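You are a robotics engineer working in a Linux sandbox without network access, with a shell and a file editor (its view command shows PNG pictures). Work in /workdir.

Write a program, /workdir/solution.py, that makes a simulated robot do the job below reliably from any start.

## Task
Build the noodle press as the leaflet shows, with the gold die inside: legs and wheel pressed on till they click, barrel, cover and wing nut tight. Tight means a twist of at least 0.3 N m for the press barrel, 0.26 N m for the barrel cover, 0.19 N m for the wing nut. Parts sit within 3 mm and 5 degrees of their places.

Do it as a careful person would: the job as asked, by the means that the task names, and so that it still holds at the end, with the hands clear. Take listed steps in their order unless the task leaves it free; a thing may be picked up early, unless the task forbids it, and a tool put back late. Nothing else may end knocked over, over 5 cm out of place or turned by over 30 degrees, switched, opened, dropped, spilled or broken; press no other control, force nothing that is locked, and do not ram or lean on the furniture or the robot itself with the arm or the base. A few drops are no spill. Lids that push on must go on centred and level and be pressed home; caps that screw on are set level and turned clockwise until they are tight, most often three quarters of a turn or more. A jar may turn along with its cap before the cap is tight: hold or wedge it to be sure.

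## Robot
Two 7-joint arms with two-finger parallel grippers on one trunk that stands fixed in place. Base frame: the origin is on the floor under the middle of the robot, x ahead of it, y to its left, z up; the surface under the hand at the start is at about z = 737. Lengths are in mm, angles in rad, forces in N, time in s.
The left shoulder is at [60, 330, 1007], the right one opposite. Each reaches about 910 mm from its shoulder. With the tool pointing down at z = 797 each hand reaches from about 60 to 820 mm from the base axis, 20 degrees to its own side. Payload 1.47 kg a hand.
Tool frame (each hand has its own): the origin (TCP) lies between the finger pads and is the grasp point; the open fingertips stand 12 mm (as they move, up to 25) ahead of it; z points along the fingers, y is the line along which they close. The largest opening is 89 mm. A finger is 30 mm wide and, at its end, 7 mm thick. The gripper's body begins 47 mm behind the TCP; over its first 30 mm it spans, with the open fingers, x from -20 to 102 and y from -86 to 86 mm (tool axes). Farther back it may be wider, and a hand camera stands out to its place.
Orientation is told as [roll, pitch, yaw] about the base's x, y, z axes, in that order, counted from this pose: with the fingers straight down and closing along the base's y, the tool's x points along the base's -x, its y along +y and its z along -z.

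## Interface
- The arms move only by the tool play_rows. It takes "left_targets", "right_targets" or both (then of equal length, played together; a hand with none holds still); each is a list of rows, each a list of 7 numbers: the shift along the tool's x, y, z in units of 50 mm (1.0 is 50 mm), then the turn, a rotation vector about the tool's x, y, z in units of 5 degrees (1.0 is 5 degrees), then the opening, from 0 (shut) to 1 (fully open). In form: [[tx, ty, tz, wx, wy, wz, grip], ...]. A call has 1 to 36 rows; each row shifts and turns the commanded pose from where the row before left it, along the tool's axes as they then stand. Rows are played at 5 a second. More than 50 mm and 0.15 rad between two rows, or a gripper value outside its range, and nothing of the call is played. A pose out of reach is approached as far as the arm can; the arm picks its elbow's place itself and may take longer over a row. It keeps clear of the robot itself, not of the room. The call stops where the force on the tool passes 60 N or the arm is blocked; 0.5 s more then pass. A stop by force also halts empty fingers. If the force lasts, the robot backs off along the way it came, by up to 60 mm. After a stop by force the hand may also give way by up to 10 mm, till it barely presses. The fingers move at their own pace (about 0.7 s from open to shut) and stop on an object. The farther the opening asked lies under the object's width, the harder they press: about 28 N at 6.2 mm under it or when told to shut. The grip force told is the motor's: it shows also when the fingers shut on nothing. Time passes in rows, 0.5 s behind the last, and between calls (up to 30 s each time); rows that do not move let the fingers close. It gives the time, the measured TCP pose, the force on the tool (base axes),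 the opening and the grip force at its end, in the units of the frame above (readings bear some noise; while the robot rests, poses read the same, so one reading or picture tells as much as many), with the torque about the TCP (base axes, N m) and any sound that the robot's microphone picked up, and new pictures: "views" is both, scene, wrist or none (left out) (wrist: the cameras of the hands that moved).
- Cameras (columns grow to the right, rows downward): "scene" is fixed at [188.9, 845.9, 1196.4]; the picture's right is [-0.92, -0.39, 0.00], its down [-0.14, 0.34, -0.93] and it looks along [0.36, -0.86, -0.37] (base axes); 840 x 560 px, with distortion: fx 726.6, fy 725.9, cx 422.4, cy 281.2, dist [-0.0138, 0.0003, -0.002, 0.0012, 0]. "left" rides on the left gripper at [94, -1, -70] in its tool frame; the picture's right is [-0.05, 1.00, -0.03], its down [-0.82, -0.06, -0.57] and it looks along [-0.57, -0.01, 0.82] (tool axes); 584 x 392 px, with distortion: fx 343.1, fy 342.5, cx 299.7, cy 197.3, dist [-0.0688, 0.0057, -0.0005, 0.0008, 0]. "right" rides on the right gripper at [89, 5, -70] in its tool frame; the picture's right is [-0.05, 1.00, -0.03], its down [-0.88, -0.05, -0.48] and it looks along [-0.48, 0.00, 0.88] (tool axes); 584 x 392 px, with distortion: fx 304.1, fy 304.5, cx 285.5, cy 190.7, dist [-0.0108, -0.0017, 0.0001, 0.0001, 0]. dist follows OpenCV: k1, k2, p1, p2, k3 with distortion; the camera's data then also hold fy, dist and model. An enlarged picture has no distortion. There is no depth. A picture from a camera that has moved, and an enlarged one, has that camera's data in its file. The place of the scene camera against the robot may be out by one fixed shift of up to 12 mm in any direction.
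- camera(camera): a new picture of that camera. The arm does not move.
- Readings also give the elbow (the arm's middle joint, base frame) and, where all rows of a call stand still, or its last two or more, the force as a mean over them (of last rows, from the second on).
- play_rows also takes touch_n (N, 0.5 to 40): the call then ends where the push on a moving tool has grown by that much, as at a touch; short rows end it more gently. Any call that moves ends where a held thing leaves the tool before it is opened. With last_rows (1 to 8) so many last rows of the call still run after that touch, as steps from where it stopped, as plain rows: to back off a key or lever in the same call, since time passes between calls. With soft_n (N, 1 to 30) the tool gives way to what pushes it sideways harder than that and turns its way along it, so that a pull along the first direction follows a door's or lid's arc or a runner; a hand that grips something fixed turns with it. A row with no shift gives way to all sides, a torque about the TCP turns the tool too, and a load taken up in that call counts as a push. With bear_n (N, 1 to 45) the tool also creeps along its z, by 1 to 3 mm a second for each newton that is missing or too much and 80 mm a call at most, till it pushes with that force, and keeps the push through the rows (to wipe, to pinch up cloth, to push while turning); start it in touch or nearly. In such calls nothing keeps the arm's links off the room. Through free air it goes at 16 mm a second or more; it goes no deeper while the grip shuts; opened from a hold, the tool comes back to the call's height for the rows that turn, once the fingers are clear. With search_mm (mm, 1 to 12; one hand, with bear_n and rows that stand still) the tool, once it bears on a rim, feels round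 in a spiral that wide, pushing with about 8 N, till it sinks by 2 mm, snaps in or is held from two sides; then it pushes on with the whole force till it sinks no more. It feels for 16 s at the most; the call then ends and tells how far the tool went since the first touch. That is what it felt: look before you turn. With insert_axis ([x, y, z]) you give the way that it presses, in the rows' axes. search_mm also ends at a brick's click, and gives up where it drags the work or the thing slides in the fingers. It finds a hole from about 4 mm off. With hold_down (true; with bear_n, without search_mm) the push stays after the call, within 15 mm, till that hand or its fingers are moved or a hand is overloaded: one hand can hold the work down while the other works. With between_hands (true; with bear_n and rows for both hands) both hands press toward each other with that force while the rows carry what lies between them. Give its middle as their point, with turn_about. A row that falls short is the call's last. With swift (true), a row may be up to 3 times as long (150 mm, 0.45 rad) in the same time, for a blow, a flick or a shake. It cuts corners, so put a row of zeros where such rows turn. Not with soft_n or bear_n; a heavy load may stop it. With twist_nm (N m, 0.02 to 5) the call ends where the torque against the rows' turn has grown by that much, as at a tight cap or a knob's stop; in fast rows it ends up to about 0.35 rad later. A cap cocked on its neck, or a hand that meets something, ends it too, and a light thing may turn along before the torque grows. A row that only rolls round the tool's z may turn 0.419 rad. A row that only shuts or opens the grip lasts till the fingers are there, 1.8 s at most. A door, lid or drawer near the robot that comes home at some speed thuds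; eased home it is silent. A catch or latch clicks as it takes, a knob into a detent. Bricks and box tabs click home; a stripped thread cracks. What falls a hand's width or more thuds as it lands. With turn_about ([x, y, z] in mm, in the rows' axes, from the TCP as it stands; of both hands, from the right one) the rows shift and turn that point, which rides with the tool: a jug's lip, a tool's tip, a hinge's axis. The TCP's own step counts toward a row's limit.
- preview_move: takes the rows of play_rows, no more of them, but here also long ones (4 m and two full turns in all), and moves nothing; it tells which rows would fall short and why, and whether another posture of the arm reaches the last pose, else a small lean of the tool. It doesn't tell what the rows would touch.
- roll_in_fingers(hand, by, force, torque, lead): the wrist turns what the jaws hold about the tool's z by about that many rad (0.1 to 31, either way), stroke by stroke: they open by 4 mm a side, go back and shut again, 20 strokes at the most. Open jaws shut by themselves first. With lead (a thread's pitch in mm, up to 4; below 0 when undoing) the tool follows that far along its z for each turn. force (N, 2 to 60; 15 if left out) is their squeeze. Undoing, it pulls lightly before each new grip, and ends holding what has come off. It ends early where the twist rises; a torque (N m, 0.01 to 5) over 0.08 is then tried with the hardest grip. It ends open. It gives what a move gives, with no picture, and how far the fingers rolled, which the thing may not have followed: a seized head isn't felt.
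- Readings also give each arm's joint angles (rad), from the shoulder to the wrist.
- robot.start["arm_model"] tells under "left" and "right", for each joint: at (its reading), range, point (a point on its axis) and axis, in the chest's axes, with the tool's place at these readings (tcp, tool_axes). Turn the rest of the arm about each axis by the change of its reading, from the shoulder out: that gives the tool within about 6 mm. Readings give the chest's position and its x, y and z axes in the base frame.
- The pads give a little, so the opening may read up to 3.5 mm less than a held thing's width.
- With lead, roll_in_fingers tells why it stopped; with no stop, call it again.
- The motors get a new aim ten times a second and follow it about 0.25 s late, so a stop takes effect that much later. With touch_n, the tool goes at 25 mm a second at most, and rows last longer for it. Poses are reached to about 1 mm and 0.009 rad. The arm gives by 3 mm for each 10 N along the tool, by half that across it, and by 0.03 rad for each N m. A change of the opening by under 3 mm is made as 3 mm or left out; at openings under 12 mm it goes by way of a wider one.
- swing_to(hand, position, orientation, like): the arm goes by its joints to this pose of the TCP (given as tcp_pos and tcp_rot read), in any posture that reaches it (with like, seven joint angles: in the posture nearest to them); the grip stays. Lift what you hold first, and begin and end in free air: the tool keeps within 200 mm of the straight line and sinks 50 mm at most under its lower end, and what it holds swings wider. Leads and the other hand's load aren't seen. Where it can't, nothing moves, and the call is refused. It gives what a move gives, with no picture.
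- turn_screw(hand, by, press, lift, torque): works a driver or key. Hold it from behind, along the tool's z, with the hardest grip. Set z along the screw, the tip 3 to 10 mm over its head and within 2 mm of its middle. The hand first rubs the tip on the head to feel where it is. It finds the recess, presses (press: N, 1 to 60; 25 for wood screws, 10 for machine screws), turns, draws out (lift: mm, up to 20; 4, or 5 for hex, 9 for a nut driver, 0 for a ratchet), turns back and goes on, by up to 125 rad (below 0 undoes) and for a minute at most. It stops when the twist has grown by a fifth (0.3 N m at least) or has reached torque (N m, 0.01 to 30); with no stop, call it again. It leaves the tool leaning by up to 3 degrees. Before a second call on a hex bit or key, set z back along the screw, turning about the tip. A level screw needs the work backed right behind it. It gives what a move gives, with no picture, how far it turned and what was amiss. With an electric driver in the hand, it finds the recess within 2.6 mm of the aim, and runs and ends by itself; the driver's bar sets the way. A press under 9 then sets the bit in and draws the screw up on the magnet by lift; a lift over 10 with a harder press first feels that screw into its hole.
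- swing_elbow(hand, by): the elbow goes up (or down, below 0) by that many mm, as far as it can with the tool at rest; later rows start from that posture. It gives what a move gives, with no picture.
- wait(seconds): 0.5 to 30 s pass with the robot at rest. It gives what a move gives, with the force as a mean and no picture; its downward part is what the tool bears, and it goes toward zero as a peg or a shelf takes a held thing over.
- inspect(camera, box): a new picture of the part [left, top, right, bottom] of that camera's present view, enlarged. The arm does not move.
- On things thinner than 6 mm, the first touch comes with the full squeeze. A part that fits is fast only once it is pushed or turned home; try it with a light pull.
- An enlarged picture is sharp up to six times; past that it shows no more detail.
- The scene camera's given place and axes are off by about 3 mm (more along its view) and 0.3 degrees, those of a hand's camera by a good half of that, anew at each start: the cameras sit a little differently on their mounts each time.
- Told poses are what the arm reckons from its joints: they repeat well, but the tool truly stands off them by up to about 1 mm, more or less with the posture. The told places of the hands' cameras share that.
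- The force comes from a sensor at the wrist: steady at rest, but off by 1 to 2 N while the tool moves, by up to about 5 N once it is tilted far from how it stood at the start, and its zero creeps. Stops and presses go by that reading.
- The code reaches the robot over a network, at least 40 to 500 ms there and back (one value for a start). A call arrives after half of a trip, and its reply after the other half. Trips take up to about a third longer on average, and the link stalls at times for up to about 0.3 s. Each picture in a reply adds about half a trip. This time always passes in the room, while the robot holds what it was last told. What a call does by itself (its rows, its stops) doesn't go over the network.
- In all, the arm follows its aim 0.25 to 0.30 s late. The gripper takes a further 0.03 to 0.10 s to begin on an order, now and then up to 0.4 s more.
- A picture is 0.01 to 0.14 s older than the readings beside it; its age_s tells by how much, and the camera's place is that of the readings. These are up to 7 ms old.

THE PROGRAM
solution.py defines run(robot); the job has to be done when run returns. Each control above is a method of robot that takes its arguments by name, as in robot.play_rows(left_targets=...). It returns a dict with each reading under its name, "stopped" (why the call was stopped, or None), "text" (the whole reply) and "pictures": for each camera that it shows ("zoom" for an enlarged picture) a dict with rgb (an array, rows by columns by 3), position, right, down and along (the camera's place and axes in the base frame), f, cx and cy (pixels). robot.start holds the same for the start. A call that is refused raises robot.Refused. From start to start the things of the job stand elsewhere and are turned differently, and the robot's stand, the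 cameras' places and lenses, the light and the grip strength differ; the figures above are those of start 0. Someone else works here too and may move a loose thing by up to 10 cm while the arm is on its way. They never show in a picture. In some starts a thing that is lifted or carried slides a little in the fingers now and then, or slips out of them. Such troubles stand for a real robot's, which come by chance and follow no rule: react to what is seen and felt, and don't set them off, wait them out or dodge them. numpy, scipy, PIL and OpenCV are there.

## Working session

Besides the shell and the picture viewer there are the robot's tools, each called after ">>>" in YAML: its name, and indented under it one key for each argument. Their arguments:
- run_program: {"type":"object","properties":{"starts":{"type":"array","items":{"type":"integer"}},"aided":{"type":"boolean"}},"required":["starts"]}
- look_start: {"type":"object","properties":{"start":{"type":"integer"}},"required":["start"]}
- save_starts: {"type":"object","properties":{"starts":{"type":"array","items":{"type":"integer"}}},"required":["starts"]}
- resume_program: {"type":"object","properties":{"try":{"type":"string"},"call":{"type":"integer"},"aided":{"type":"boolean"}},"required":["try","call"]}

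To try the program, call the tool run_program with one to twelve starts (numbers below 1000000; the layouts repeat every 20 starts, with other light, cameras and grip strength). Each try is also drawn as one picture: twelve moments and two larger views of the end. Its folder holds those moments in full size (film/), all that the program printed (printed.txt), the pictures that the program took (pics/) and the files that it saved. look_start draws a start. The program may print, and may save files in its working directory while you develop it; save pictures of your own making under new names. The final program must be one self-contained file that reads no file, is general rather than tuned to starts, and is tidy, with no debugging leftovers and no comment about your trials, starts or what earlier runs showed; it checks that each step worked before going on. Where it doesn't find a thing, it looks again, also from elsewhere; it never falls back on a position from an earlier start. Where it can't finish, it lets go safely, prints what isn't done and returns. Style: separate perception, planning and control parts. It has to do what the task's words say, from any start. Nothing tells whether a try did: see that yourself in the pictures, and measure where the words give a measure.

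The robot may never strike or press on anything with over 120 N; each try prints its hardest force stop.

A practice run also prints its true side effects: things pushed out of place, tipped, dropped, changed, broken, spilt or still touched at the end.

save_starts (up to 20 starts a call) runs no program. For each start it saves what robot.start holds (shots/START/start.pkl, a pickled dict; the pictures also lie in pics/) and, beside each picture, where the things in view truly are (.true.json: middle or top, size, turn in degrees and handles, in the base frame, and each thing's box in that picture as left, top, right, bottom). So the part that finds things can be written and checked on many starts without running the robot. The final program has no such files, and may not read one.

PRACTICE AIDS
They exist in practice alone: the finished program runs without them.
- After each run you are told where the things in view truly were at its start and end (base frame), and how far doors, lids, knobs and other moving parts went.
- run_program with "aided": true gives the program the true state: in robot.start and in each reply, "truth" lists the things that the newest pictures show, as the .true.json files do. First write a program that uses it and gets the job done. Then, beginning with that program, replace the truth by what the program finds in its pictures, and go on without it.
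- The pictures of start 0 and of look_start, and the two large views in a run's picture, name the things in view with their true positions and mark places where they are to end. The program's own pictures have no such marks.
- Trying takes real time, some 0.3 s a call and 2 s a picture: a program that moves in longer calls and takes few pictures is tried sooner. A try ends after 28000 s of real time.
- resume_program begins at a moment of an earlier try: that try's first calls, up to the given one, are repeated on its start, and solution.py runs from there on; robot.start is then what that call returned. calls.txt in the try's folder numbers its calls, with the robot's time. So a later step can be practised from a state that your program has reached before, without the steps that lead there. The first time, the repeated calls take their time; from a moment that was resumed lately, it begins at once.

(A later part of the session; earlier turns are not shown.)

```bash
cd /workdir && cat src/50*.py
```

```text
# ======================================================================================
# The job
# ======================================================================================

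TOLD_SURFACE = 737.0
ATTEMPTS = 8
MOST_STROKES = 24


class Lookout:
    """Moves the cameras about to find the parts, and keeps the scene up to date."""

    def __init__(self, hands, planner):
        self.hands, self.planner = hands, planner
        self.uncalibrated = set(HANDS)

    @property
    def scene(self):
        return self.planner.scene

    def calibrate(self, arm):
        if arm.hand in self.uncalibrated:
            views = [arm.look(arm.tool([(3, 47 * side, 0)]), 30) for side in (1, -1)]
            if arm.camera.calibrate(views, arm.tool, arm.opening):
                self.uncalibrated.remove(arm.hand)

    def overview(self, centre, tiles):
        """Views of the whole board, from its front and from behind."""
        views = []
        for hand, from_behind in itertools.product(HANDS, (False, True)):
            arm = self.hands.use(hand)
            self.hands.raise_to(arm, self.planner.station(hand, arm.camera.mount, centre, from_behind))
            arm.set_opening(FULL_OPENING)
            self.calibrate(arm)
            views += arm.scan(tiles)
        return views

    def survey(self):
        """Finds the base and the parts."""
        base = find_base([view for arm in self.hands.arms.values() for view in arm.scan(1)], TOLD_SURFACE)
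        ahead = np.mean([arm.tool.p for arm in self.hands.arms.values()], 0) * (1, 1, 0) + (150, 0, TOLD_SURFACE)
        base = base or find_base(self.overview(Pose(ahead, turn(-np.pi / 2 * Z)), 1), TOLD_SURFACE)
        if base is None:
            raise Setback("the press's base is nowhere to be seen")
        views = self.overview(base.pose, 3)
        self.planner.scene = Scene(fit_base(fit_base(base, views, 3), views, 1))
        self.seek(list(STEPS), views, Scene.CLEAR)
        self.gauge()

    def gauge(self):
        """Touches the base: its height then tells the size of the kit."""
        grasp = self.planner.over(self.scene.base.pose.p, 0)
        arm = self.hands.travel(grasp.hand, grasp.pick.backed(100))
        view = arm.look(self.scene.base.corners, 8)
        base = track([self.scene.base], view, freedom(3, 0, 0.02), self.scene.others("base"))
        arm.asked = 0
        arm.move([grasp.pick.shifted(base.pose.p - self.scene.base.pose.p).backed(9)], stride=18, rest=1)
        if arm.push(-18 * Z, 3, stride=1):
            sight = base.middle - view.camera.p
            growth = (arm.tool(Z * fingertip(0)) - base.pose.p)[2] / (base.pose.p - view.camera.p)[2]
            base = moved(base, np.r_[growth * sight, 0, 0, 0, growth])
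        arm.move([arm.tool.backed(40)])
        self.planner.scene = self.scene.regauged(base)

    def circle(self, name, thing, distance):
        """Brings the nearer hand to two places from which it sees the thing, and yields its arm at each."""
        arm, eyes = self.hands.use(self.planner.nearest_hand(thing.middle)), []
        arm.asked = FULL_OPENING
        for _ in range(2):
            pose = self.planner.viewpoint(arm.hand, arm.camera.mount, arm.joints, name, thing, distance, eyes)
            self.hands.travel(arm.hand, pose)
            eyes.append(pose(arm.camera.mount.p))
            yield arm

    def examine(self, name, guess):
        """Looks closely at a guessed part; enters it into the scene if it is there, and else strikes it out."""
        self.scene.things[name] = guess
        views = [arm.look(guess.corners, 25) for arm in self.circle(name, guess, 175 + 1.2 * guess.extent)]
        thing = self.scene.recognise(name, guess, views)
        del self.scene.things[name]
        if thing:
            self.scene.things[name] = self.scene.above_ground(thing)
        return bool(thing)

    def seek(self, names, views, enough=Scene.CERTAIN):
        """Searches the views for these parts, and has a closer look at what is doubtful."""
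        examined = []
        for name, thing in self.scene.identify(names, views, enough):
            alike = [other for other in examined if other.shape is thing.shape]
            if name not in self.scene.things and len(alike) < 4 and all(apart(thing, other) for other in alike):
                examined.append(thing)
                self.examine(name, thing)

    def locate(self, name):
        """Finds a part as it lies now: where it last was, or else near there, at its seat, or anywhere."""
        def found(views):
            self.seek([name], views)
            return name in self.scene.things and self.examine(name, self.scene.things[name])

        last = self.scene.things.get(name)
        if last and self.examine(name, last):
            return
        if last and found([view for arm in self.circle(name, last, 330) for view in arm.scan(3)]):
            return
        if not (self.examine(name, self.scene.seat(STEPS[name])) or found(self.overview(self.scene.board.pose, 3))):
            raise Setback("it is nowhere to be seen")

    def locate_press(self):
        base = self.scene.base
        self.scene.follow_press([arm.look(base.corners, 70) for arm in self.circle("base", base, 380)])

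    def recheck(self, arm, name):
        """Has a last look at a part from where the arm is; gives how far it is from where it was thought to be."""
        known = self.scene.things[name]
        seen = track([known], arm.look(known.corners, 10), loose(known, 2, 0.01), self.scene.others(name))
        if seen.score < 0.4 or norm(seen.middle - known.middle) > 8:
            raise Setback("it is no longer where it was")
        self.scene.things[name] = seen
        return seen.middle - known.middle

    def seat(self, arm, step, cover):
        """A part's seat as the arm's camera sees it past the cover or, if it is hidden, as it was last seen."""
        things, shift = self.scene.things, np.zeros(3)
        centre = self.scene.seat(step).pose.p
        for name, spread, reach in zip(step.on, (1.5, (0.7, 0.7, 0.3)), (5, 2)):
            known = things[name].shifted(shift)
            view = arm.look(known.corners[norm((known.corners - centre)[:, :2], axis=1) < 85], 6)
            others = [cover, *(things[key] for key in things if key not in (name, step.name))]
            seen = track([known], view, freedom(spread, 0, 0.01 * bool(known.shape.period)), others, reach)
            if seen.score < 0.35 and exposure(known, view, others) < 0.15:
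                continue
            if seen.score < 0.35:
                raise Setback(f"the {name} is not where it was")
            shift, things[name] = seen.middle - things[name].middle, seen
        return self.scene.seat(step)

    def load(self, arm):
        """The thing that the arm holds, as its camera sees it."""
        held = arm.held
        seen = track_held(held, arm.look(np.vstack([held.corners, held.corners - 15 * Z]), 6), arm.tool, arm.opening)
        if seen.score < 0.4:
            raise Setback("it isn't in the fingers as it should be")
        arm.hold(seen)
        return seen


class Assembly:
    """Takes the leaflet's steps one after the other."""
    AWKWARD = 20.0

    def __init__(self, robot):
        self.link, self.planner = Link(robot), Planner(robot.start)
        self.hands = Hands(self.link, self.planner)
        self.lookout = Lookout(self.hands, self.planner)
        self.taken_at, self.failed, self.clicks_before = None, [], 0

    @property
    def scene(self):
        return self.planner.scene

    @property
    def clicked(self):
        return self.link.clicks > self.clicks_before

    def build(self):
        left = list(STEPS.values())
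        try:
            self.lookout.survey()
            while left:
                self.persist(left[0])
                self.scene.mounted.append(left.pop(0).name)
        except Setback as setback:
            print(f"Stopped at the {left[0].name}: {setback}. Not done: {', '.join(step.name for step in left)}.")
        for hand in HANDS:
            with contextlib.suppress(Setback):
                self.hands.park(hand)

    def persist(self, step):
        """Tries a step a few times. After a setback the hands are emptied, and the press is looked at anew."""
        self.failed, self.clicks_before = [], self.link.clicks
        for attempt in range(1, ATTEMPTS + 1):
            try:
                if attempt > 1:
                    self.lookout.locate_press()
                return self.mount(step)
            except Setback:
                for arm in self.hands.arms.values():
                    self.empty(arm, step.name)
                if attempt == ATTEMPTS:
                    raise

    def empty(self, arm, name):
        """Puts back what a hand may still carry and lets go; what it has lost is taken to lie under it."""
        for _ in range(3):
            if arm.load and arm.opening > 2.5:
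                with contextlib.suppress(Setback):
                    self.lay_down(arm, name, self.taken_at)
        if arm.load:
            self.scene.things[name] = self.scene.fallen(arm.held)
            arm.load = None
        if arm.gripping:
            with contextlib.suppress(Setback):
                arm.release()
                arm.withdraw()

    def mount(self, step):
        """Brings a part to its seat unless it is there, and makes it fast."""
        self.lookout.locate(step.name)
        if not self.scene.is_seated(step):
            grasp = self.choose_grasp(step)
            arm = self.take(step.name, grasp)
            self.place(arm, step, grasp)
            self.check(arm, step)
        if step.clicks and not self.clicked:
            self.tamp(step)
        if step.clicks and not self.clicked:
            self.tug(step)
        if step.twist:
            self.tighten(step)

    def choose_grasp(self, step):
        """The grasp for a part; one that lies awkwardly is first laid somewhere better."""
        grasp = self.planner.transfer(step, self.failed)
        if grasp.cost < self.AWKWARD:
            return grasp
        relay = self.planner.relay(step.name, self.failed)
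        if relay.cost < grasp.cost:
            self.lay_down(self.take(step.name, relay), step.name, relay.place)
            self.lookout.locate(step.name)
        if needs_tipping(self.scene.things[step.name]):
            self.tip(step.name)
        return self.planner.transfer(step, self.failed)

    def poke(self, name, grasp, way=-Z):
        """Brings the fingertips down along the way until they bear on a part."""
        arm = self.hands.travel(grasp.hand, grasp.pick.backed(STANDOFF))
        top = grasp.pick.shifted(self.lookout.recheck(arm, name))
        arm.set_opening(grasp.width)
        arm.move([top.shifted(-10 * way)], stride=8, rest=1)
        arm.tare()
        arm.push(18 * way, 2, stride=1)
        return arm

    def tip(self, name):
        """Rolls the lying nut over onto both wings, and lets go gently so that it doesn't rock back."""
        nut = self.scene.things[name]
        arm = self.poke(name, *self.planner.tipping(nut))
        arm.move([arm.tool.shifted(4 * Z)], stride=0.6)
        arm.withdraw()
        self.scene.things[name] = tipped(nut)
        self.lookout.locate(name)

    def reach_for(self, name, grasp):
        """Brings the open fingers round a part; where they have to graze the ground, they feel for it."""
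        if grasp.hand is None:
            raise Setback("no hand can get at it")
        arm = self.hands.use(grasp.hand)
        arm.asked = grasp.opening
        self.hands.travel(arm.hand, grasp.pick.backed(STANDOFF))
        pick = grasp.pick.shifted(self.lookout.recheck(arm, name))
        tips = grasp.pick(Hull(grasp.opening, grasp.width).points[0])
        grazing = (tips[:, 2] - self.scene.ground(tips)).min() < GRIPS[STEPS[name].shape].graze
        pick = pick.shifted(3 * grazing * Z)
        arm.move([pick.backed(STANDOFF - 10)], stride=8)
        if arm.play([pick], stride=5, touch_n=6) and pick.local(arm.tool.p)[2] < -2.5:
            arm.move([pick.backed(STANDOFF)], stride=12)
            raise Setback("something is in the fingers' way")
        if grazing:
            arm.push(-8 * Z, 2, stride=1)
        return arm

    def take(self, name, grasp):
        self.failed += [grasp.pick] if grasp.hand else []
        arm = self.reach_for(name, grasp)
        arm.grip(grasp.width, GRIPS[STEPS[name].shape].squeeze)
        self.taken_at, thing = arm.tool, self.scene.things.pop(name)
        arm.hold(thing.shifted(-arm.tool.local(thing.middle)[1] * arm.tool.R[:, 1]))
        arm.move([arm.tool.shifted(22 * Z)], stride=6)
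        self.failed.pop()
        self.clicks_before = self.link.clicks
        return arm

    def let_go(self, arm, name):
        self.scene.things[name] = arm.held
        arm.release()
        arm.withdraw()

    def lay_down(self, arm, name, pose):
        self.hands.travel(arm.hand, pose.shifted(HOVER * Z))
        arm.tare()
        arm.push(-(HOVER + 2) * Z, 3, stride=2.5)
        self.let_go(arm, name)

    def place(self, arm, step, grasp):
        """Carries the load to its seat, lines it up by sight, sets it in and lets go."""
        hover = (step.entry * self.scene.base.scale + HOVER) * Z
        self.hands.travel(arm.hand, grasp.place.shifted(hover))
        for reach in (2.5, 2.5, 4):
            held = self.lookout.load(arm)
            pose = lined_up(arm.tool, held, self.lookout.seat(arm, step, held))
            if self.insert(arm, step, pose, reach):
                return self.let_go(arm, step.name)
            arm.relax()
            arm.move([arm.tool.shifted((pose.p + hover - arm.tool.p) * Z)], stride=8, rest=2)
        self.failed.append(grasp.pick)
        raise Setback("it doesn't go into its seat")

    def insert(self, arm, step, pose, reach):
        """Lowers the load until the tool is at the pose, feeling for the way in; tells whether it got there."""
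        def gap():
            return arm.tool(arm.load.pose.p)[2] - pose(arm.load.pose.p)[2]

        entry = step.entry * arm.load.scale + 3
        arm.move([pose.shifted(min(entry + 15, gap()) * Z)], stride=10)
        arm.move([pose.shifted(entry * Z)], stride=8, rest=1)
        arm.tare()
        arm.push(-(gap() + 10) * Z, 3)
        if gap() > step.slack:
            arm.push(-(gap() + 10) * Z, 4)
        if gap() > step.slack:
            arm.feel_for_hole(reach)
        if gap() > step.slack:
            arm.push(-(gap() + 10) * Z, 4)
        if gap() > step.slack and not self.clicked:
            return False
        if step.clicks and not self.clicked:
            arm.press(28, 5)
        return True

    def check(self, arm, step):
        """Makes sure by sight that a part sits in its seat; in doubt, it looks again from two sides."""
        placed = self.scene.things[step.name]
        seat, upright = self.lookout.seat(arm, step, placed), placed.upright()
        sunk = np.clip(seat.pose.p[2] - upright.pose.p[2], 0, step.travel * placed.scale)
        guesses = [upright.shifted(seat.pose.p - upright.pose.p - sunk * Z), placed]
        seen = track(guesses, arm.look(placed.corners, 10), loose(placed, 1.5, 0.03), self.scene.others(step.name))
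        self.scene.things[step.name] = seen
        if seen.score < 0.4 or not self.scene.is_seated(step):
            self.lookout.locate(step.name)
        if not self.scene.is_seated(step):
            raise Setback("it doesn't sit as it should")
        self.scene.things[step.name] = self.scene.things[step.name].upright()

    def tamp(self, step):
        """Presses a part home from above with the fingertips."""
        thing = self.scene.things[step.name]
        grasp = self.planner.over(thing.point(thing.shape.height * Z), 13 if thing.shape is WHEEL else 0)
        arm = self.poke(step.name, grasp)
        arm.press(49, 6)
        arm.withdraw()

    def tug(self, step):
        """Tries with a light pull whether a part is fast."""
        grasp = self.planner.stroke(step.name, HANDS)
        arm = self.reach_for(step.name, grasp)
        arm.grip(grasp.width, FULL_OPENING)
        fast = arm.push(12 * Z, 3, stride=1)
        arm.push(-20 * Z, 4)
        arm.press(28, 5)
        arm.release()
        arm.withdraw()
        if not (fast or self.clicked):
            raise Setback("it doesn't click home")

    def tighten(self, step):
        """Screws a part down, while the other hand holds what would turn along, and checks that it has gone down."""
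        turning, bracing = self.planner.team(step)
        if bracing:
            helper = self.reach_for(step.brace, bracing)
            helper.grip(bracing.width, FULL_OPENING)
            helper.relax()
        arm = self.reach_for(step.name, turning)
        tight = self.wind(arm, step, turning)
        arm.withdraw()
        if bracing:
            helper.release()
            helper.withdraw()
        self.check(arm, step)
        if not (tight and self.scene.is_screwed_down(step)):
            raise Setback("it doesn't screw down tight")

    def wind(self, arm, step, grasp):
        """Turns a part stroke by stroke; tells whether it came tight."""
        for _ in range(MOST_STROKES):
            arm.grip(grasp.width, FULL_OPENING)
            thing, start = self.scene.things[step.name], arm.tool
            tight = arm.screw(thing.middle, grasp.arc, step.twist)
            spin = turn(Z * heading((arm.tool.R @ start.R.T)[:, 0]))
            pose = thing.pose.turned(spin, thing.middle).shifted((arm.tool.p - start.p) * Z)
            self.scene.things[step.name] = thing.at(pose)
            arm.release(grip_width(thing))
            if tight:
                return True
            grasp = self.planner.stroke(step.name, [arm.hand])
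            if grasp.hand is None:
                break
            way_back = self.planner.arms[arm.hand].sweep(arm.tool, arm.joints, grasp.pick)
            arm.move(way_back[::-2][::-1], roll=0.3, swift=True)
            arm.move([grasp.pick], rest=1)
        return False


def run(robot):
    Assembly(robot).build()
```

```bash
cd /workdir && cat src/30*.py
```

```text
# ======================================================================================
# Planning
# ======================================================================================

BLOCKED = 30.0
ROOM = 10.0
STANDOFF = 55.0
HOVER = 35.0
SPINS = np.arange(24) * 15 * DEG


def stacked(poses):
    return np.array([pose.p for pose in poses]), np.array([pose.R for pose in poses])


class Kinematics:
    """An arm's joint angles, with the elbow up, for poses of its tool."""

    def __init__(self, model, chest):
        self.rest = np.array(model["at"])
        self.points, self.axes = chest(model["point"]), unit(np.array(model["axis"]) @ chest.R.T)
        self.tool = chest @ Pose(np.array(model["tcp"]), np.array(model["tool_axes"]).T)
        self.shoulder, self.roll_sign = self.points[0], np.sign(self.axes[6] @ self.tool.axis)

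    def forward(self, joints):
        """The tool's places and axes, and how fast each joint shifts (in 300 mm) and turns it."""
        R, p, hinges = np.tile(np.eye(3), (len(joints), 1, 1)), np.zeros((len(joints), 3)), []
        for axis, point, angles in zip(self.axes, self.points, (joints - self.rest).T):
            hinges.append((R @ axis, p + R @ point))
            R = R @ Rotation.from_rotvec(np.outer(angles, axis)).as_matrix()
            p = hinges[-1][1] - R @ point
        places = p + R @ self.tool.p
        rates = np.stack([np.c_[np.cross(axis, places - point) / 300, axis] for axis, point in hinges], -1)
        return places, R @ self.tool.R, rates

    def solve(self, poses):
        """Joint angles for the poses, and a cost that grows as they near the arm's limits."""
        places, axes = stacked(poses)
        joints = np.tile([0, 0.2, 0, 1.5, 0, 1.3, 0], (len(poses), 1))
        joints[:, 0] = heading((places - 250 * axes[:, :, 2] - self.shoulder).T) * self.axes[0][2]
        for _ in range(16):
            reached, R, rates = self.forward(joints)
            rates[:, :, 2] = 0
            miss = np.c_[(places - reached) / 300, np.cross(R[:, :, 2], axes[:, :, 2])]
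            across = rates.transpose(0, 2, 1)
            change = (across @ np.linalg.solve(rates @ across + 1e-3 * np.eye(6), miss[..., None]))[..., 0]
            joints += change / np.maximum(1, np.abs(change).max(1, keepdims=True) / 0.4)
            joints[:, 3] = np.maximum(joints[:, 3], 0.5)
        roll = np.arctan2((R[:, :, 1] * axes[:, :, 0]).sum(1), (R[:, :, 0] * axes[:, :, 0]).sum(1))
        joints[:, 6] = wrap(joints[:, 6] + self.roll_sign * roll)
        elbow, forearm, wrist, roll = joints.T[3:]
        nearness = np.c_[0.65 - elbow, elbow - 2.8, 0.35 - wrist, wrist - 2.5, np.abs(roll) - 2.85] / 0.16
        strain = 4 * np.exp(np.minimum(nearness, 5)).sum(1) + 0.3 * forearm ** 2 + 0.05 * roll ** 2
        return joints, strain + 3000 * norm(miss, axis=1)

    def strain(self, poses):
        return self.solve(poses)[1]

    def strain_along(self, poses, way):
        return np.maximum(self.strain(poses), self.strain([pose.shifted(way) for pose in poses]))

    def sweep(self, start, joints, end):
        """Poses in a straight line from start to end, turning the way round that the wrist can."""
        swing = turn_vector(turn_onto(start.axis, end.axis))
        likely = self.roll_sign * (self.solve([end])[0][0, 6] - joints[6])
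        roll = likely + wrap(heading((turn(swing) @ start.R).T @ end.R[:, 0]) - likely)
        count = int(max(norm(end.p - start.p) / 36, np.hypot(norm(swing), roll) / 0.138)) + 1
        return [Pose(start.p + t * (end.p - start.p), turn(t * swing) @ start.R @ turn(t * roll * Z))
                for t in np.linspace(0, 1, count + 1)]

    def within_reach(self, pose):
        """The pose, drawn toward the shoulder as far as needed."""
        poses = [pose.shifted(k * level(heading(self.shoulder - pose.p))) for k in range(0, 300, 10)]
        return poses[int(np.argmax(self.solve(poses)[0][:, 3] > 0.85))]


class Hull:
    """Boxes round the gripper and its load, mirrored in y, each with the clearance that it should have.

    If swept, they take in the fingertips' way from this opening to that width.
    """

    def __init__(self, opening, width, load=None, swept=False):
        y, tip = opening / 2, fingertip(width)
        pad = width / 2 if swept else y
        boxes = [(-12, 12, pad, y + 7.5, tip - 15, tip, 1.2), (-15.5, 15.5, pad, y + 7.5, tip - 37, tip - 3, 1.2),
                 (-15.5, 15.5, y + 2, y + 12, tip - 37, tip - 15, 1.8), (-18, 18, y + 8, y + 38, -80, tip - 37, 3),
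                 (-22, 22, -50, 50, -80, -42, 3), (-40, 40, -65, 65, -150, -75, 6), (-65, 0, -25, 25, -128, -88, 6),
                 (0, 110, -22, 22, -135, -85, 6), (68, 110, -22, 22, -100, -58, 6), (-55, 55, -55, 55, -300, -150, 10)]
        if load is not None:
            low, high = load.corners.min(0), load.corners.max(0)
            boxes.append((low[0], high[0], -high[1], high[1], low[2], high[2], 3))
        boxes = np.array(boxes, np.float32)
        self.low, self.high, self.clearance = boxes[:, 0:6:2], boxes[:, 1:6:2], boxes[:, 6]
        shares = np.array(list(itertools.product((0, 0.5, 1), (0, 1), (0, 0.5, 1))))
        points = self.low[:, None] + shares * (self.high - self.low)[:, None]
        self.points = np.concatenate([points, points * (1, -1, 1)], 1).astype(np.float32)


def outside(points, low, high):
    """How far points lie outside a box."""
    beyond = np.maximum(low - points, points - high)
    return np.maximum(np.maximum(beyond[..., 0], beyond[..., 1]), beyond[..., 2])


class Space:
    """What a gripper has to keep clear of: points on things, and blocks given as (pose, low corner, high corner)."""

    def __init__(self, things, blocks=(), near=None):
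        self.blocks = blocks
        points = np.vstack([thing.point(thing.shape.skin) for thing in things])
        kept = np.arange(len(points)) % 5 == 0
        if near is not None:
            distance = norm(points - near, axis=1)
            kept = (distance < 80) | kept & (distance < 350)
        self.points = np.vstack([1e4 * Z, points[kept]]).astype(np.float32)

    def gaps(self, poses, hull):
        """For each pose, the gap round each of the hull's boxes."""
        places, axes = (a.astype(np.float32) for a in stacked(poses))
        local = (self.points - places[:, None]) @ axes
        local[..., 1] = np.abs(local[..., 1])
        close = outside(local, hull.low.min(0), hull.high.max(0)) < 32
        close[:, 0] = True
        firsts = np.cumsum(close.sum(1)) - close.sum(1)
        gaps = np.minimum.reduceat(outside(local[close][:, None], hull.low, hull.high), firsts)
        corners = hull.points.reshape(-1, 3) @ axes.transpose(0, 2, 1) + places[:, None]
        for pose, low, high in self.blocks:
            gaps = np.minimum(gaps, outside(pose.local(corners), low, high).reshape(*gaps.shape, -1).min(2))
        return gaps

    def crowding(self, poses, hull):
        return 6 * np.exp(np.minimum(-self.gaps(poses, hull) / hull.clearance, 5)).sum(1)


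@dataclass(frozen=True, eq=False)
class Grasp:
    """A hand's pose on a thing of some width, and either the pose to carry it to or the arc to turn it by."""
    cost: float = BLOCKED
    hand: str = None
    width: float = 0.0
    pick: Pose = None
    place: Pose = None
    arc: float = 0.0

    @property
    def opening(self):
        return min(FULL_OPENING, self.width + ROOM)


def grip_width(thing):
    return 2 * GRIPS[thing.shape].radius * thing.scale


def needs_tipping(thing):
    """Whether it is the nut on its side: one wing then lies too flat on the ground for a finger."""
    return thing.shape is NUT and abs(thing.tilt - NUT.lying) < 0.25


def tipped(nut):
    """The nut as it lies once both its wings are pressed down."""
    R = turn(heading(nut.pose.axis) * Z) @ turn(TIPPED * Y)
    return nut.at(nut.pose.turned(R @ nut.pose.R.T, nut.middle - 6 * Z))


def holds(thing, lean):
    """Costs and tool poses, in a thing's frame, of ways to hold it with the fingers leaning off its axis."""
    grip, width = GRIPS[thing.shape], grip_width(thing)
    tip, R = fingertip(width), turn(Y * lean) @ DOWN
    line = np.outer(np.linspace(grip.low, grip.high, 61) * thing.scale, Z)
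    length = np.ptp(line[:, 2])
    across = np.sin(lean) ** 2
    least = 1.5 + 2.5 * across * (thing.shape is not NUT)
    costs, poses = [], []
    for spot, aside, bite in itertools.product(line[[30, 45] if length > 20 else [30]], (0, -8, 8),
                                               least + np.array([-1, 0.5, 2, 4, 7.5, 12.5, 18.5])):
        pose = Pose(spot - R @ (aside, 0, tip - bite), R)
        x, _, z = pose.local(line).T
        overlap = length * np.mean((np.abs(x) < 14) & (z < tip - least) & (z > tip - 36))
        if overlap > 0.5:
            shallow = across * max(0.0, 6 + 0.2 * width - bite) / 4
            costs.append(20 / overlap - 20 / min(length, 34) + abs(aside) / 8 + norm(spot - line[30]) / 25 + shallow)
            poses.append(pose)
    itself = Space([thing.at(Pose())], near=line[30])
    costs = costs + itself.crowding(poses, Hull(width + ROOM, width))
    return sorted(zip(costs, poses), key=lambda hold: hold[0])


def pinches(thing):
    """Grasps that pinch a thing from straight above, however it lies.

    Skew, shallow and lopsided ones cost more, and so do those that touch it with the pads' edges only.
    """
    points = np.vstack([thing.corners, thing.point(thing.shape.skin)])
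    low, high = points[:, 2].min(), points[:, 2].max()
    for yaw, share, aside in itertools.product(SPINS + heading(thing.pose.axis), (0.06, 0.3, 0.6), (0, -0.6, 0.6)):
        spot = thing.middle + aside * thing.extent * level(yaw)
        tips = Pose(np.r_[spot[:2], max(low + share * (high - low), high - 45)], turn(yaw * Z) @ DOWN)
        local = tips.local(points)
        local = local[(np.abs(local[:, 0]) < 14) & (local[:, 2] < -1)]
        width = np.ptp(local[:, 1]) if len(local) else 0
        if 4 < width < FULL_OPENING - 4:
            a, b = (local[side * local[:, 1] > (side * local[:, 1]).max() - 1].mean(0) for side in (1, -1))
            cost = 20 * angle_between(a - b, Y) + 50 / max(a[2], b[2]) ** 2 + 5 * abs(aside)
            cost += (max(abs(a[0]), abs(b[0])) / 10) ** 8
            yield Grasp(cost, None, width, tips @ Pose(np.array([0, (a + b)[1] / 2, -fingertip(width)])))


def righting(thing):
    """The turn, as far as a hand can lean, that brings a thing to the nearest tilt at which it rests."""
    tilt = min((0, thing.shape.lying or 0, TIPPED * (thing.shape is NUT)), key=lambda rest: abs(rest - thing.tilt))
    return turn(unit(np.cross(Z, thing.pose.axis)) * np.clip(tilt - thing.tilt, -0.7, 0.7))


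def lined_up(tool, held, seat):
    """The tool's pose at which the thing that it holds sits in the seat."""
    R = turn_onto(held.pose.axis, Z)
    if held.shape is PLATE:
        R = turn(Z * wrap(heading(seat.pose.R[:, 0]) - heading(R @ held.pose.R[:, 0]), PLATE.period)) @ R
    return tool.turned(R, held.pose.p).shifted(seat.pose.p - held.pose.p)


def slant_cost(poses):
    return 3.5 * np.arccos(np.clip(-stacked(poses)[1][:, 2, 2], -1, 1))


def repeat_cost(pick, failed):
    return sum(4.0 for old in failed if norm(turn_vector(old.R.T @ pick.R)) < 0.3 and norm(old.p - pick.p) < 12)


class Planner:
    """Chooses poses and ways that the arms can reach and that keep clear of the scene."""
    LEANS = np.outer([0, 8, 16, 24, 32, 50, 60, 70, 80, 90, 100, 110, 118], (DEG, -DEG)).ravel()[1:]

    def __init__(self, readings):
        chest = Pose(np.array(readings["chest position"]), np.array(readings["chest axes"]).T)
        self.arms = {hand: Kinematics(readings["arm_model"][hand], chest) for hand in HANDS}
        self.scene = None

    def space(self, without=None, near=None):
        """The scene with table, board and base; the leaflet leans behind the board, and the room is unknown beyond."""
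        board, base, far = self.scene.board, self.scene.base, 3000
        low, high = BOARD * board.scale
        leaflet = board.pose @ Pose(np.array([0, high[1] + 30, low[2]]), turn(-28 * DEG * X))
        blocks = [(board.pose, -far, np.array([far, far, low[2]])), (board.pose, low - far * Z, high),
                  (base.pose, *(BASE_BLOCK * base.scale - (far * Z, 0 * Z))),
                  (leaflet, np.array([-270, 0, -50]), np.array([320, 150, 300])),
                  (board.pose, np.array([high[0] + 200, -far, -far]), far)]
        return Space([*self.scene.others(without), board], blocks, near)

    def nearest_hand(self, point):
        return min(HANDS, key=lambda hand: norm(point - self.arms[hand].shoulder))

    def parking(self, hand):
        return Pose(self.arms[hand].shoulder + (250, 100 * SIDE[hand], 80), turn(Z * np.pi) @ DOWN)

    def station(self, hand, mount, centre, from_behind):
        """A high pose from which the hand's camera sees its half of the board round the centre pose."""
        yaw, depth = (np.pi, 120) if from_behind else (25 * DEG * SIDE[hand], -230)
        R = centre.R @ turn(Z * (np.pi / 2 + yaw)) @ turn(Y * 17 * DEG) @ DOWN
        return self.arms[hand].within_reach(Pose(centre((-200 * SIDE[hand], depth, 370)) - R @ mount.p, R))

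    def viewpoint(self, hand, mount, joints, name, thing, distance, earlier):
        """A pose from which the hand's camera sees the thing freely, and from another side than the earlier eyes."""
        arm, others = self.arms[hand], self.scene.others(name)
        outward = np.cross(-Z, level(heading(thing.middle - arm.shoulder)))
        poses, costs = [], []
        for yaw, lean, extra in itertools.product(SPINS, (0, 0.25, 0.5), (0, 60)):
            R = turn(lean * outward) @ turn(yaw * Z) @ DOWN
            poses.append(Pose(thing.middle - R @ (mount.p + (distance + extra) * np.array([-0.5, 0, 0.866])), R))
            costs.append(3 * lean + extra / 50)
        solved, strain = arm.solve(poses)
        costs += strain + 0.4 * np.abs(solved[:, 6] - joints[6])
        costs += 3 * self.space(near=thing.middle).crowding([p.backed(-20) for p in poses], Hull(FULL_OPENING, 0))
        points = thing.corners[::len(thing.corners) // 40]
        best = (np.inf, None)
        for k in np.argsort(costs):
            if costs[k] > best[0]:
                break
            eye = poses[k](mount.p)
            alike = sum(max(0.0, 0.65 - angle_between(eye - thing.middle, old - thing.middle)) for old in earlier)
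            hidden = np.mean(np.any([other.hides(points, eye) for other in others], 0)) if others else 0
            best = min(best, (costs[k] + 15 * alike + 10 * hidden, k))
        return poses[best[1]]

    def route(self, hand, start, joints, end, hull):
        """Poses from start to end that rise over whatever is in the way."""
        poses, space = self.arms[hand].sweep(start, joints, end), self.space()
        heights = np.array([pose.p[2] for pose in poses])
        lifts = np.arange(0, 340, 12)
        for k, pose in enumerate(poses):
            tight = space.gaps([pose.shifted((lift - 8) * Z) for lift in lifts], hull).min(1) < 18
            heights[k] += 0 if tight.all() else lifts[np.argmin(tight)]
        heights = ndimage.maximum_filter1d(np.where(heights > stacked(poses)[0][:, 2], heights, 0), 3)
        heights = np.maximum(heights, stacked(poses)[0][:, 2])
        heights = np.minimum(np.maximum.accumulate(heights), np.maximum.accumulate(heights[::-1])[::-1])
        return [*(pose.shifted((z - pose.p[2]) * Z) for pose, z in zip(poses, heights)), end]

    def transfer(self, step, failed):
        """The best grasp by which one hand can take a part and set it into its seat, unlike those that failed."""
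        thing, seat = self.scene.things[step.name], self.scene.seat(step)
        width = grip_width(thing)
        hull = Hull(min(FULL_OPENING, width + ROOM), width, swept=True)
        here, there = self.space(step.name, thing.middle), self.space(step.name, seat.middle)
        drop, rise = GRIPS[thing.shape].drop * Z, (step.entry * thing.scale + HOVER) * Z
        best = Grasp()
        for lean, (from_spins, to_spins) in itertools.product(self.LEANS, self.spin_sets(thing)):
            frames = [thing.pose @ spun(a) for a in from_spins]
            frames = [frame for frame in frames if (frame.R @ turn(Y * lean))[2, 2] > np.cos(50 * DEG)]
            if not frames or 3.5 * abs(lean) > best.cost:
                continue
            goals = [seat.pose @ spun(a) for a in to_spins]
            options = holds(thing, lean)
            picks, places = ([frame @ options[0][1] for frame in group] for group in (frames, goals))
            blind = 4.0 * (lean < -0.8)
            reach = {hand: (arm.strain_along(picks, 70 * Z) + 2 * slant_cost(picks),
                            arm.strain_along(places, rise) + slant_cost(places) + blind)
                     for hand, arm in self.arms.items()}
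            least = min(a.min() + b.min() for a, b in reach.values())
            for cost, hold in options:
                if cost + least > best.cost:
                    break
                picks, places = ([frame @ hold for frame in group] for group in (frames, goals))
                taking = here.crowding(picks, hull) + here.crowding([p.backed(30) for p in picks], hull)
                taking += [repeat_cost(pick, failed) for pick in picks]
                if cost + least + taking.min() > best.cost:
                    continue
                setting = there.crowding([place.shifted(drop) for place in places], hull)
                for hand, (a, b) in reach.items():
                    i, j = np.argmin(a + taking), np.argmin(b + setting)
                    total = cost + a[i] + taking[i] + b[j] + setting[j]
                    if total < best.cost:
                        best = Grasp(total, hand, width, picks[i], places[j])
        return best

    @staticmethod
    def spin_sets(thing):
        """Spins of the hand about a thing's axis where it lies, each set with those that go with it at its seat."""
        if thing.shape is PLATE:
            return [(SPINS[k::6], SPINS[k::6]) for k in (0, 2, 3, 4)]
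        if thing.shape is NUT:
            return [] if needs_tipping(thing) else [(SPINS[::12], SPINS)]
        return [(SPINS + heading(thing.pose.R[2]), SPINS)]

    def free_spot(self, name, hand):
        """A place on the board that has room for a part, within the hand's reach and not far from the other's."""
        spots = self.scene.board.point([(x, y, BOARD[1, 2]) for x in range(-240, 280, 20) for y in range(-100, 60, 20)])
        offsets = self.space(name).points - spots[:, None]
        room = (norm(offsets[..., :2], axis=2) - np.clip(offsets[..., 2] - 10, 0, 100)).min(1)
        crowd = np.exp((self.scene.things[name].extent + 25 - room) / 12)
        afar = np.max([norm(spots - arm.shoulder, axis=1) for arm in self.arms.values()], 0) / 200
        strain = self.arms[hand].strain([Pose(spot + 100 * Z, self.parking(hand).R) for spot in spots])
        return spots[np.argmin(crowd + afar + strain)]

    def relay(self, name, failed):
        """The best pinch by which a hand can lay an awkward part down at a free spot."""
        thing = self.scene.things[name]
        here, grasps = self.space(name, thing.middle), list(pinches(thing))
        costs = [grasp.cost + here.crowding([grasp.pick, grasp.pick.backed(30)], Hull(grasp.opening, grasp.width)).sum()
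                 + repeat_cost(grasp.pick, failed) for grasp in grasps]
        laid = thing.at(thing.pose.turned(righting(thing), thing.middle))
        foot = np.r_[laid.middle[:2], laid.corners[:, 2].min()]
        best = Grasp()
        for hand, arm in self.arms.items() if grasps else ():
            change = laid.pose.shifted(self.free_spot(name, hand) - foot) @ thing.pose.inverse()
            total = costs + arm.strain([g.pick for g in grasps]) + arm.strain([change @ g.pick for g in grasps])
            if total.min() < best.cost:
                grasp = grasps[np.argmin(total)]
                best = replace(grasp, cost=total.min(), hand=hand, place=change @ grasp.pick)
        return best

    def stroke(self, name, hands):
        """The grasp from above by which a part can best be turned clockwise.

        The nut is taken by its hub, a little more than a quarter turn past its wing tips, so that the pads drive them.
        """
        thing = self.scene.things[name].upright()
        width = 2 * HUB_RADIUS * thing.scale if thing.shape is NUT else grip_width(thing)
        hull, space = Hull(width + ROOM, width), self.space(name, thing.middle)
        best = Grasp()
        for lean, hand in itertools.product(np.array([0, 6, 11, 16]) * DEG, hands):
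            if 25 * lean > best.cost:
                break
            if thing.shape is NUT:
                hold = Pose(4.5 * Z, turn(lean * Y) @ DOWN).backed(fingertip(width))
                starts = [thing.pose @ spun(a) @ hold @ spun(a + b * DEG) for a in SPINS[::2] for b in (104, 284)]
            else:
                hold = min(holds(thing, lean), key=lambda h: h[0] + space.crowding([thing.pose @ h[1]], hull)[0])[1]
                starts = [thing.pose @ spun(a) @ hold for a in SPINS]
            poses = [start.turned(turn(-a * Z), thing.pose.p) for start in starts for a in SPINS]
            joints, strain = self.arms[hand].solve(poses)
            strain = np.where(np.abs(joints[:, 6]) < 2.8, strain, np.inf).reshape(len(starts), -1)
            costs = np.maximum.accumulate(strain, 1) + 12 / (SPINS + 1e-3) + 25 * lean
            i, j = np.unravel_index(np.argmin(costs), costs.shape)
            if costs[i, j] < best.cost:
                best = Grasp(costs[i, j], hand, width, starts[i], arc=SPINS[j])
        return best

    def brace(self, name, hand):
        """The grasp across the wheel's rim from the hand's own side, with its camera down out of the other's way."""
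        wheel, arm = self.scene.things[name], self.arms[hand]
        width, rim = 2 * wheel.shape.radius * wheel.scale, wheel.point(RIM_HEIGHT * Z)
        poses = [Pose(rim, turn(yaw * Z) @ turn(-lean * DEG * Y) @ DOWN).backed(fingertip(width) - 8)
                 for yaw in SPINS for lean in (75, 82, 90)]
        toward_other = level(heading(self.arms[OTHER[hand]].shoulder - rim))
        costs = np.maximum(arm.strain(poses), arm.strain([pose.backed(STANDOFF + 10) for pose in poses]))
        costs += self.space(name, rim).crowding(poses, Hull(FULL_OPENING, width))
        costs += np.exp(-3 * stacked(poses)[1][:, :, 2] @ toward_other)
        return Grasp(costs.min(), hand, width, poses[np.argmin(costs)]) if costs.min() < BLOCKED else Grasp()

    def team(self, step):
        """The grasp that turns a part, and the other hand's that braces what would turn along, if anything does."""
        if not step.brace:
            return self.stroke(step.name, HANDS), None
        pairs = [(self.stroke(step.name, [hand]), self.brace(step.brace, OTHER[hand])) for hand in HANDS]
        return min(pairs, key=lambda pair: pair[0].cost + pair[1].cost)

    def over(self, point, opening, yaws=SPINS, leans=(0, 0.1, 0.2)):
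        """A hand and its pose with the fingertips, at this opening, on a point."""
        hull, space, options = Hull(opening, opening), self.space(near=point), []
        for hand, arm in self.arms.items():
            outward = np.cross(-Z, level(heading(point - arm.shoulder)))
            poses = [Pose(point, turn(lean * outward) @ turn(yaw * Z) @ DOWN).backed(fingertip(opening))
                     for yaw in yaws for lean in leans]
            costs = arm.strain(poses) + 8 * slant_cost(poses) + space.crowding([p.backed(4) for p in poses], hull)
            options.append(Grasp(costs.min(), hand, opening, poses[np.argmin(costs)]))
        return min(options, key=lambda grasp: grasp.cost)

    def tipping(self, nut):
        """A pose with the fingers' edges on the lying nut's wing tips, and the way that its raised wing goes down."""
        _, wing, axis = nut.pose.R.T
        grasp = self.over(nut.point(13 * Z) + 16 * axis + 3 * Z, 22, SPINS[::12] + heading(axis), leans=[0])
        return grasp, 0.55 * level(heading(axis + 1.5 * wing[2] * wing)) - Z
```

```bash
cd /workdir && cat src/40*.py
```

```text
# ======================================================================================
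# Control
# ======================================================================================

class Setback(Exception):
    """Something didn't go as planned; the step may be tried again."""


class Link:
    """The robot, with its newest readings and a count of the clicks that it has heard."""

    def __init__(self, robot):
        self.robot, self.readings, self.clicks = robot, dict(robot.start), 0

    def call(self, control, **arguments):
        try:
            reply = getattr(self.robot, control)(**arguments)
        except self.robot.Refused as refusal:
            raise Setback(f"the robot refused: {refusal}") from refusal
        self.readings.update(reply)
        self.clicks += any(sound in str(reply.get("heard")) for sound in ("snap", "click"))
        return reply


class Arm:
    """One arm with its gripper and camera. Its load is the thing that it carries, in the tool's frame."""
    MOST_ROWS = 36
    GIVE = np.array([0.2, 0.2, 0.45])
    FREE_TWIST = 0.11

    def __init__(self, link, hand):
        self.link, self.hand = link, hand
        self.asked, self.gripping, self.load = FULL_OPENING, False, None
        self.zero_force, self.zero_torque = np.zeros((2, 3))
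        self.camera = HandCamera(link.robot.start["pictures"][hand], self.tool)

    def read(self, name):
        return np.array(self.link.readings[f"{self.hand}_{name}"], float)

    @property
    def tool(self):
        return Pose(self.read("tcp_pos"), Rotation.from_euler("xyz", self.read("tcp_rot")).as_matrix() @ DOWN)

    @property
    def joints(self):
        return self.read("joint angles")

    @property
    def opening(self):
        return float(self.read("grip_width"))

    @property
    def force(self):
        return self.read("contact_force") - self.zero_force

    @property
    def held(self):
        return self.load.at(self.tool @ self.load.pose)

    def hold(self, thing):
        self.load = thing.at(self.tool.inverse() @ thing.pose)

    def tare(self):
        self.zero_force, self.zero_torque = self.read("contact_force"), self.read("wrist_torque")

    def twist(self, centre):
        """The torque on the tool, in N m, anticlockwise round the upright through centre."""
        return (self.read("wrist_torque") - self.zero_torque + np.cross(self.tool.p - centre, self.force) / 1000)[2]

    def picture(self, box):
        picture = self.link.call("inspect", camera=self.hand, box=box)["pictures"]["zoom"]
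        return self.camera.view(picture, self.tool, self.opening)

    def look(self, points, margin):
        """An enlarged view of the points."""
        around = np.vstack([points + margin * way for way in (X, -X, Y, -Y, Z, -Z)])
        return self.picture(self.camera.box(self.tool, around))

    def scan(self, count):
        return [self.picture(box) for box in self.camera.tiles(count)]

    def rows(self, poses, stride, roll):
        """Rows that lead through the poses, by stride mm and roll rad at most."""
        rows = []
        for here, there in zip([self.tool, *poses], poses):
            shift, twist = here.local(there.p), turn_vector(here.R.T @ there.R)
            count = int(np.ceil(max(norm(shift) / stride, norm(twist) / roll) - 1e-4))
            rows += [[*(shift @ turn(twist * k / count) / (50 * count)), *(twist / (5 * DEG * count))]
                     for k in range(count)]
        return rows

    def play(self, poses, stride=45.0, roll=0.145, rest=0, **guards):
        """Goes through the poses and stands still for some rows; tells why it was stopped, if it was."""
        rows = self.rows(poses, stride, roll) + [[0] * 6] * rest
        rows = [[*map(float, row), self.asked / FULL_OPENING] for row in rows]
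        for first in range(0, len(rows), self.MOST_ROWS):
            targets = {f"{self.hand}_targets": rows[first:first + self.MOST_ROWS]}
            stopped = self.link.call("play_rows", **targets, **guards)["stopped"]
            if self.load and (self.opening < 2.5 or not guards and "left the tool" in str(stopped)):
                raise Setback("it slipped out of the fingers")
            if stopped:
                return stopped
        return None

    def move(self, poses, **manner):
        stopped = self.play(poses, **manner)
        if stopped:
            raise Setback(f"the {self.hand} arm was stopped: {stopped}")

    def swing(self, pose, joints):
        orientation = Rotation.from_matrix(pose.R @ DOWN).as_euler("xyz")
        self.link.call("swing_to", hand=self.hand, position=pose.p.tolist(), orientation=orientation.tolist(),
                       like=np.clip(joints, -3, 3).tolist())

    def push(self, way, force, stride=1.5):
        """Goes along the way until it meets that force; tells whether it did."""
        return bool(self.play([self.tool.shifted(way)], stride, touch_n=force))

    def feel_for_hole(self, reach):
        self.play([], rest=8, bear_n=6, search_mm=reach, insert_axis=(-Z @ self.tool.R).tolist())

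    def lean_toward(self, force):
        """One step that brings the force on the tool near to this one."""
        self.play([self.tool @ Pose(self.GIVE * ((self.force - force) @ self.tool.R))], stride=3)

    def relax(self):
        """Gives way to what pushes on the tool."""
        for _ in range(5):
            if norm(self.force) > 4:
                self.lean_toward(0)

    def press(self, force, depth):
        """Pushes straight down ever harder, until there is a click, that force is met or the tool is that deep."""
        clicks, top = self.link.clicks, self.tool.p[2]
        for _ in range(12):
            if self.link.clicks == clicks and self.force[2] < force and top - self.tool.p[2] < depth:
                self.lean_toward(min(self.force[2] + 9, force + 4) * Z)
        self.relax()

    def set_opening(self, opening):
        self.asked = float(np.clip(opening, 0, FULL_OPENING))
        self.play([], rest=1)

    def grip(self, width, squeeze):
        self.tare()
        self.gripping = True
        self.set_opening(width - squeeze)
        if not -4.5 < self.opening - width < 2.5:
            self.set_opening(max(width, self.opening) + ROOM)
            self.gripping = False
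            self.withdraw()
            raise Setback("the fingers missed it")

    def release(self, span=0.0):
        """Opens the fingers clear of what they hold, and of that span."""
        self.relax()
        self.gripping, self.load = False, None
        self.set_opening(max(self.opening, span) + ROOM + 1)

    def withdraw(self):
        """Draws the open fingers back, but never downward."""
        back = np.maximum(-self.tool.axis, (-1, -1, 0.1))
        self.move([self.tool.shifted((STANDOFF + 10) * back)], stride=5, rest=2, touch_n=8)

    def circling(self, centre, arc):
        return [self.tool.turned(turn(-a * Z), centre) for a in np.linspace(0, arc, int(abs(arc) / 0.11) + 2)[1:]]

    def screw(self, centre, arc, torque):
        """Turns what the fingers hold clockwise round the upright through centre; tells whether it came tight.

        Once the thread no longer runs freely, it goes in small steps. It is tight at its hard stop, where the twist
        rises well over the torque that is asked for or, having passed that, falls again as the pads slip.
        """
        start, peak = self.joints[6], 0.0
        for _ in range(100):
            left = arc - abs(self.joints[6] - start)
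            if left < 0.15:
                break
            if self.twist(centre) < self.FREE_TWIST:
                if not self.play(self.circling(centre, left), bear_n=4, twist_nm=self.FREE_TWIST):
                    break
            self.move(self.circling(centre, 0.12 * torque), rest=1)
            peak = max(peak, self.twist(centre))
            if peak > 1.9 * torque or peak > max(1.15 * torque, 2 * self.twist(centre)):
                return True
        return False


class Hands:
    """Both arms, led along the planner's ways. While one works, the other waits at its side or holds on."""

    def __init__(self, link, planner):
        self.planner = planner
        self.arms = {hand: Arm(link, hand) for hand in HANDS}

    def follow(self, arm, pose, rest=0):
        opening = arm.opening if arm.load else max(arm.opening, arm.asked)
        way = self.planner.route(arm.hand, arm.tool, arm.joints, pose, Hull(opening, arm.opening, arm.load))
        arm.move(way, stride=30 if arm.load else 48, rest=rest)

    def raise_to(self, arm, pose):
        """Brings the arm to a pose high over the work, with its elbow up."""
        if self.planner.scene and arm.tool.p[2] < self.planner.scene.base.pose.p[2] + 260:
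            self.follow(arm, pose)
        joints = self.planner.arms[arm.hand].solve([pose])[0][0]
        if norm(arm.tool.p - pose.p) > 10 or np.abs(joints - arm.joints).max() > 0.35:
            arm.swing(pose, joints)

    def park(self, hand):
        self.raise_to(self.arms[hand], self.planner.parking(hand))

    def use(self, hand):
        if not self.arms[OTHER[hand]].gripping:
            self.park(OTHER[hand])
        return self.arms[hand]

    def travel(self, hand, pose):
        """Brings a hand to the pose and to rest."""
        arm = self.use(hand)
        self.follow(arm, pose, rest=2)
        return arm
```

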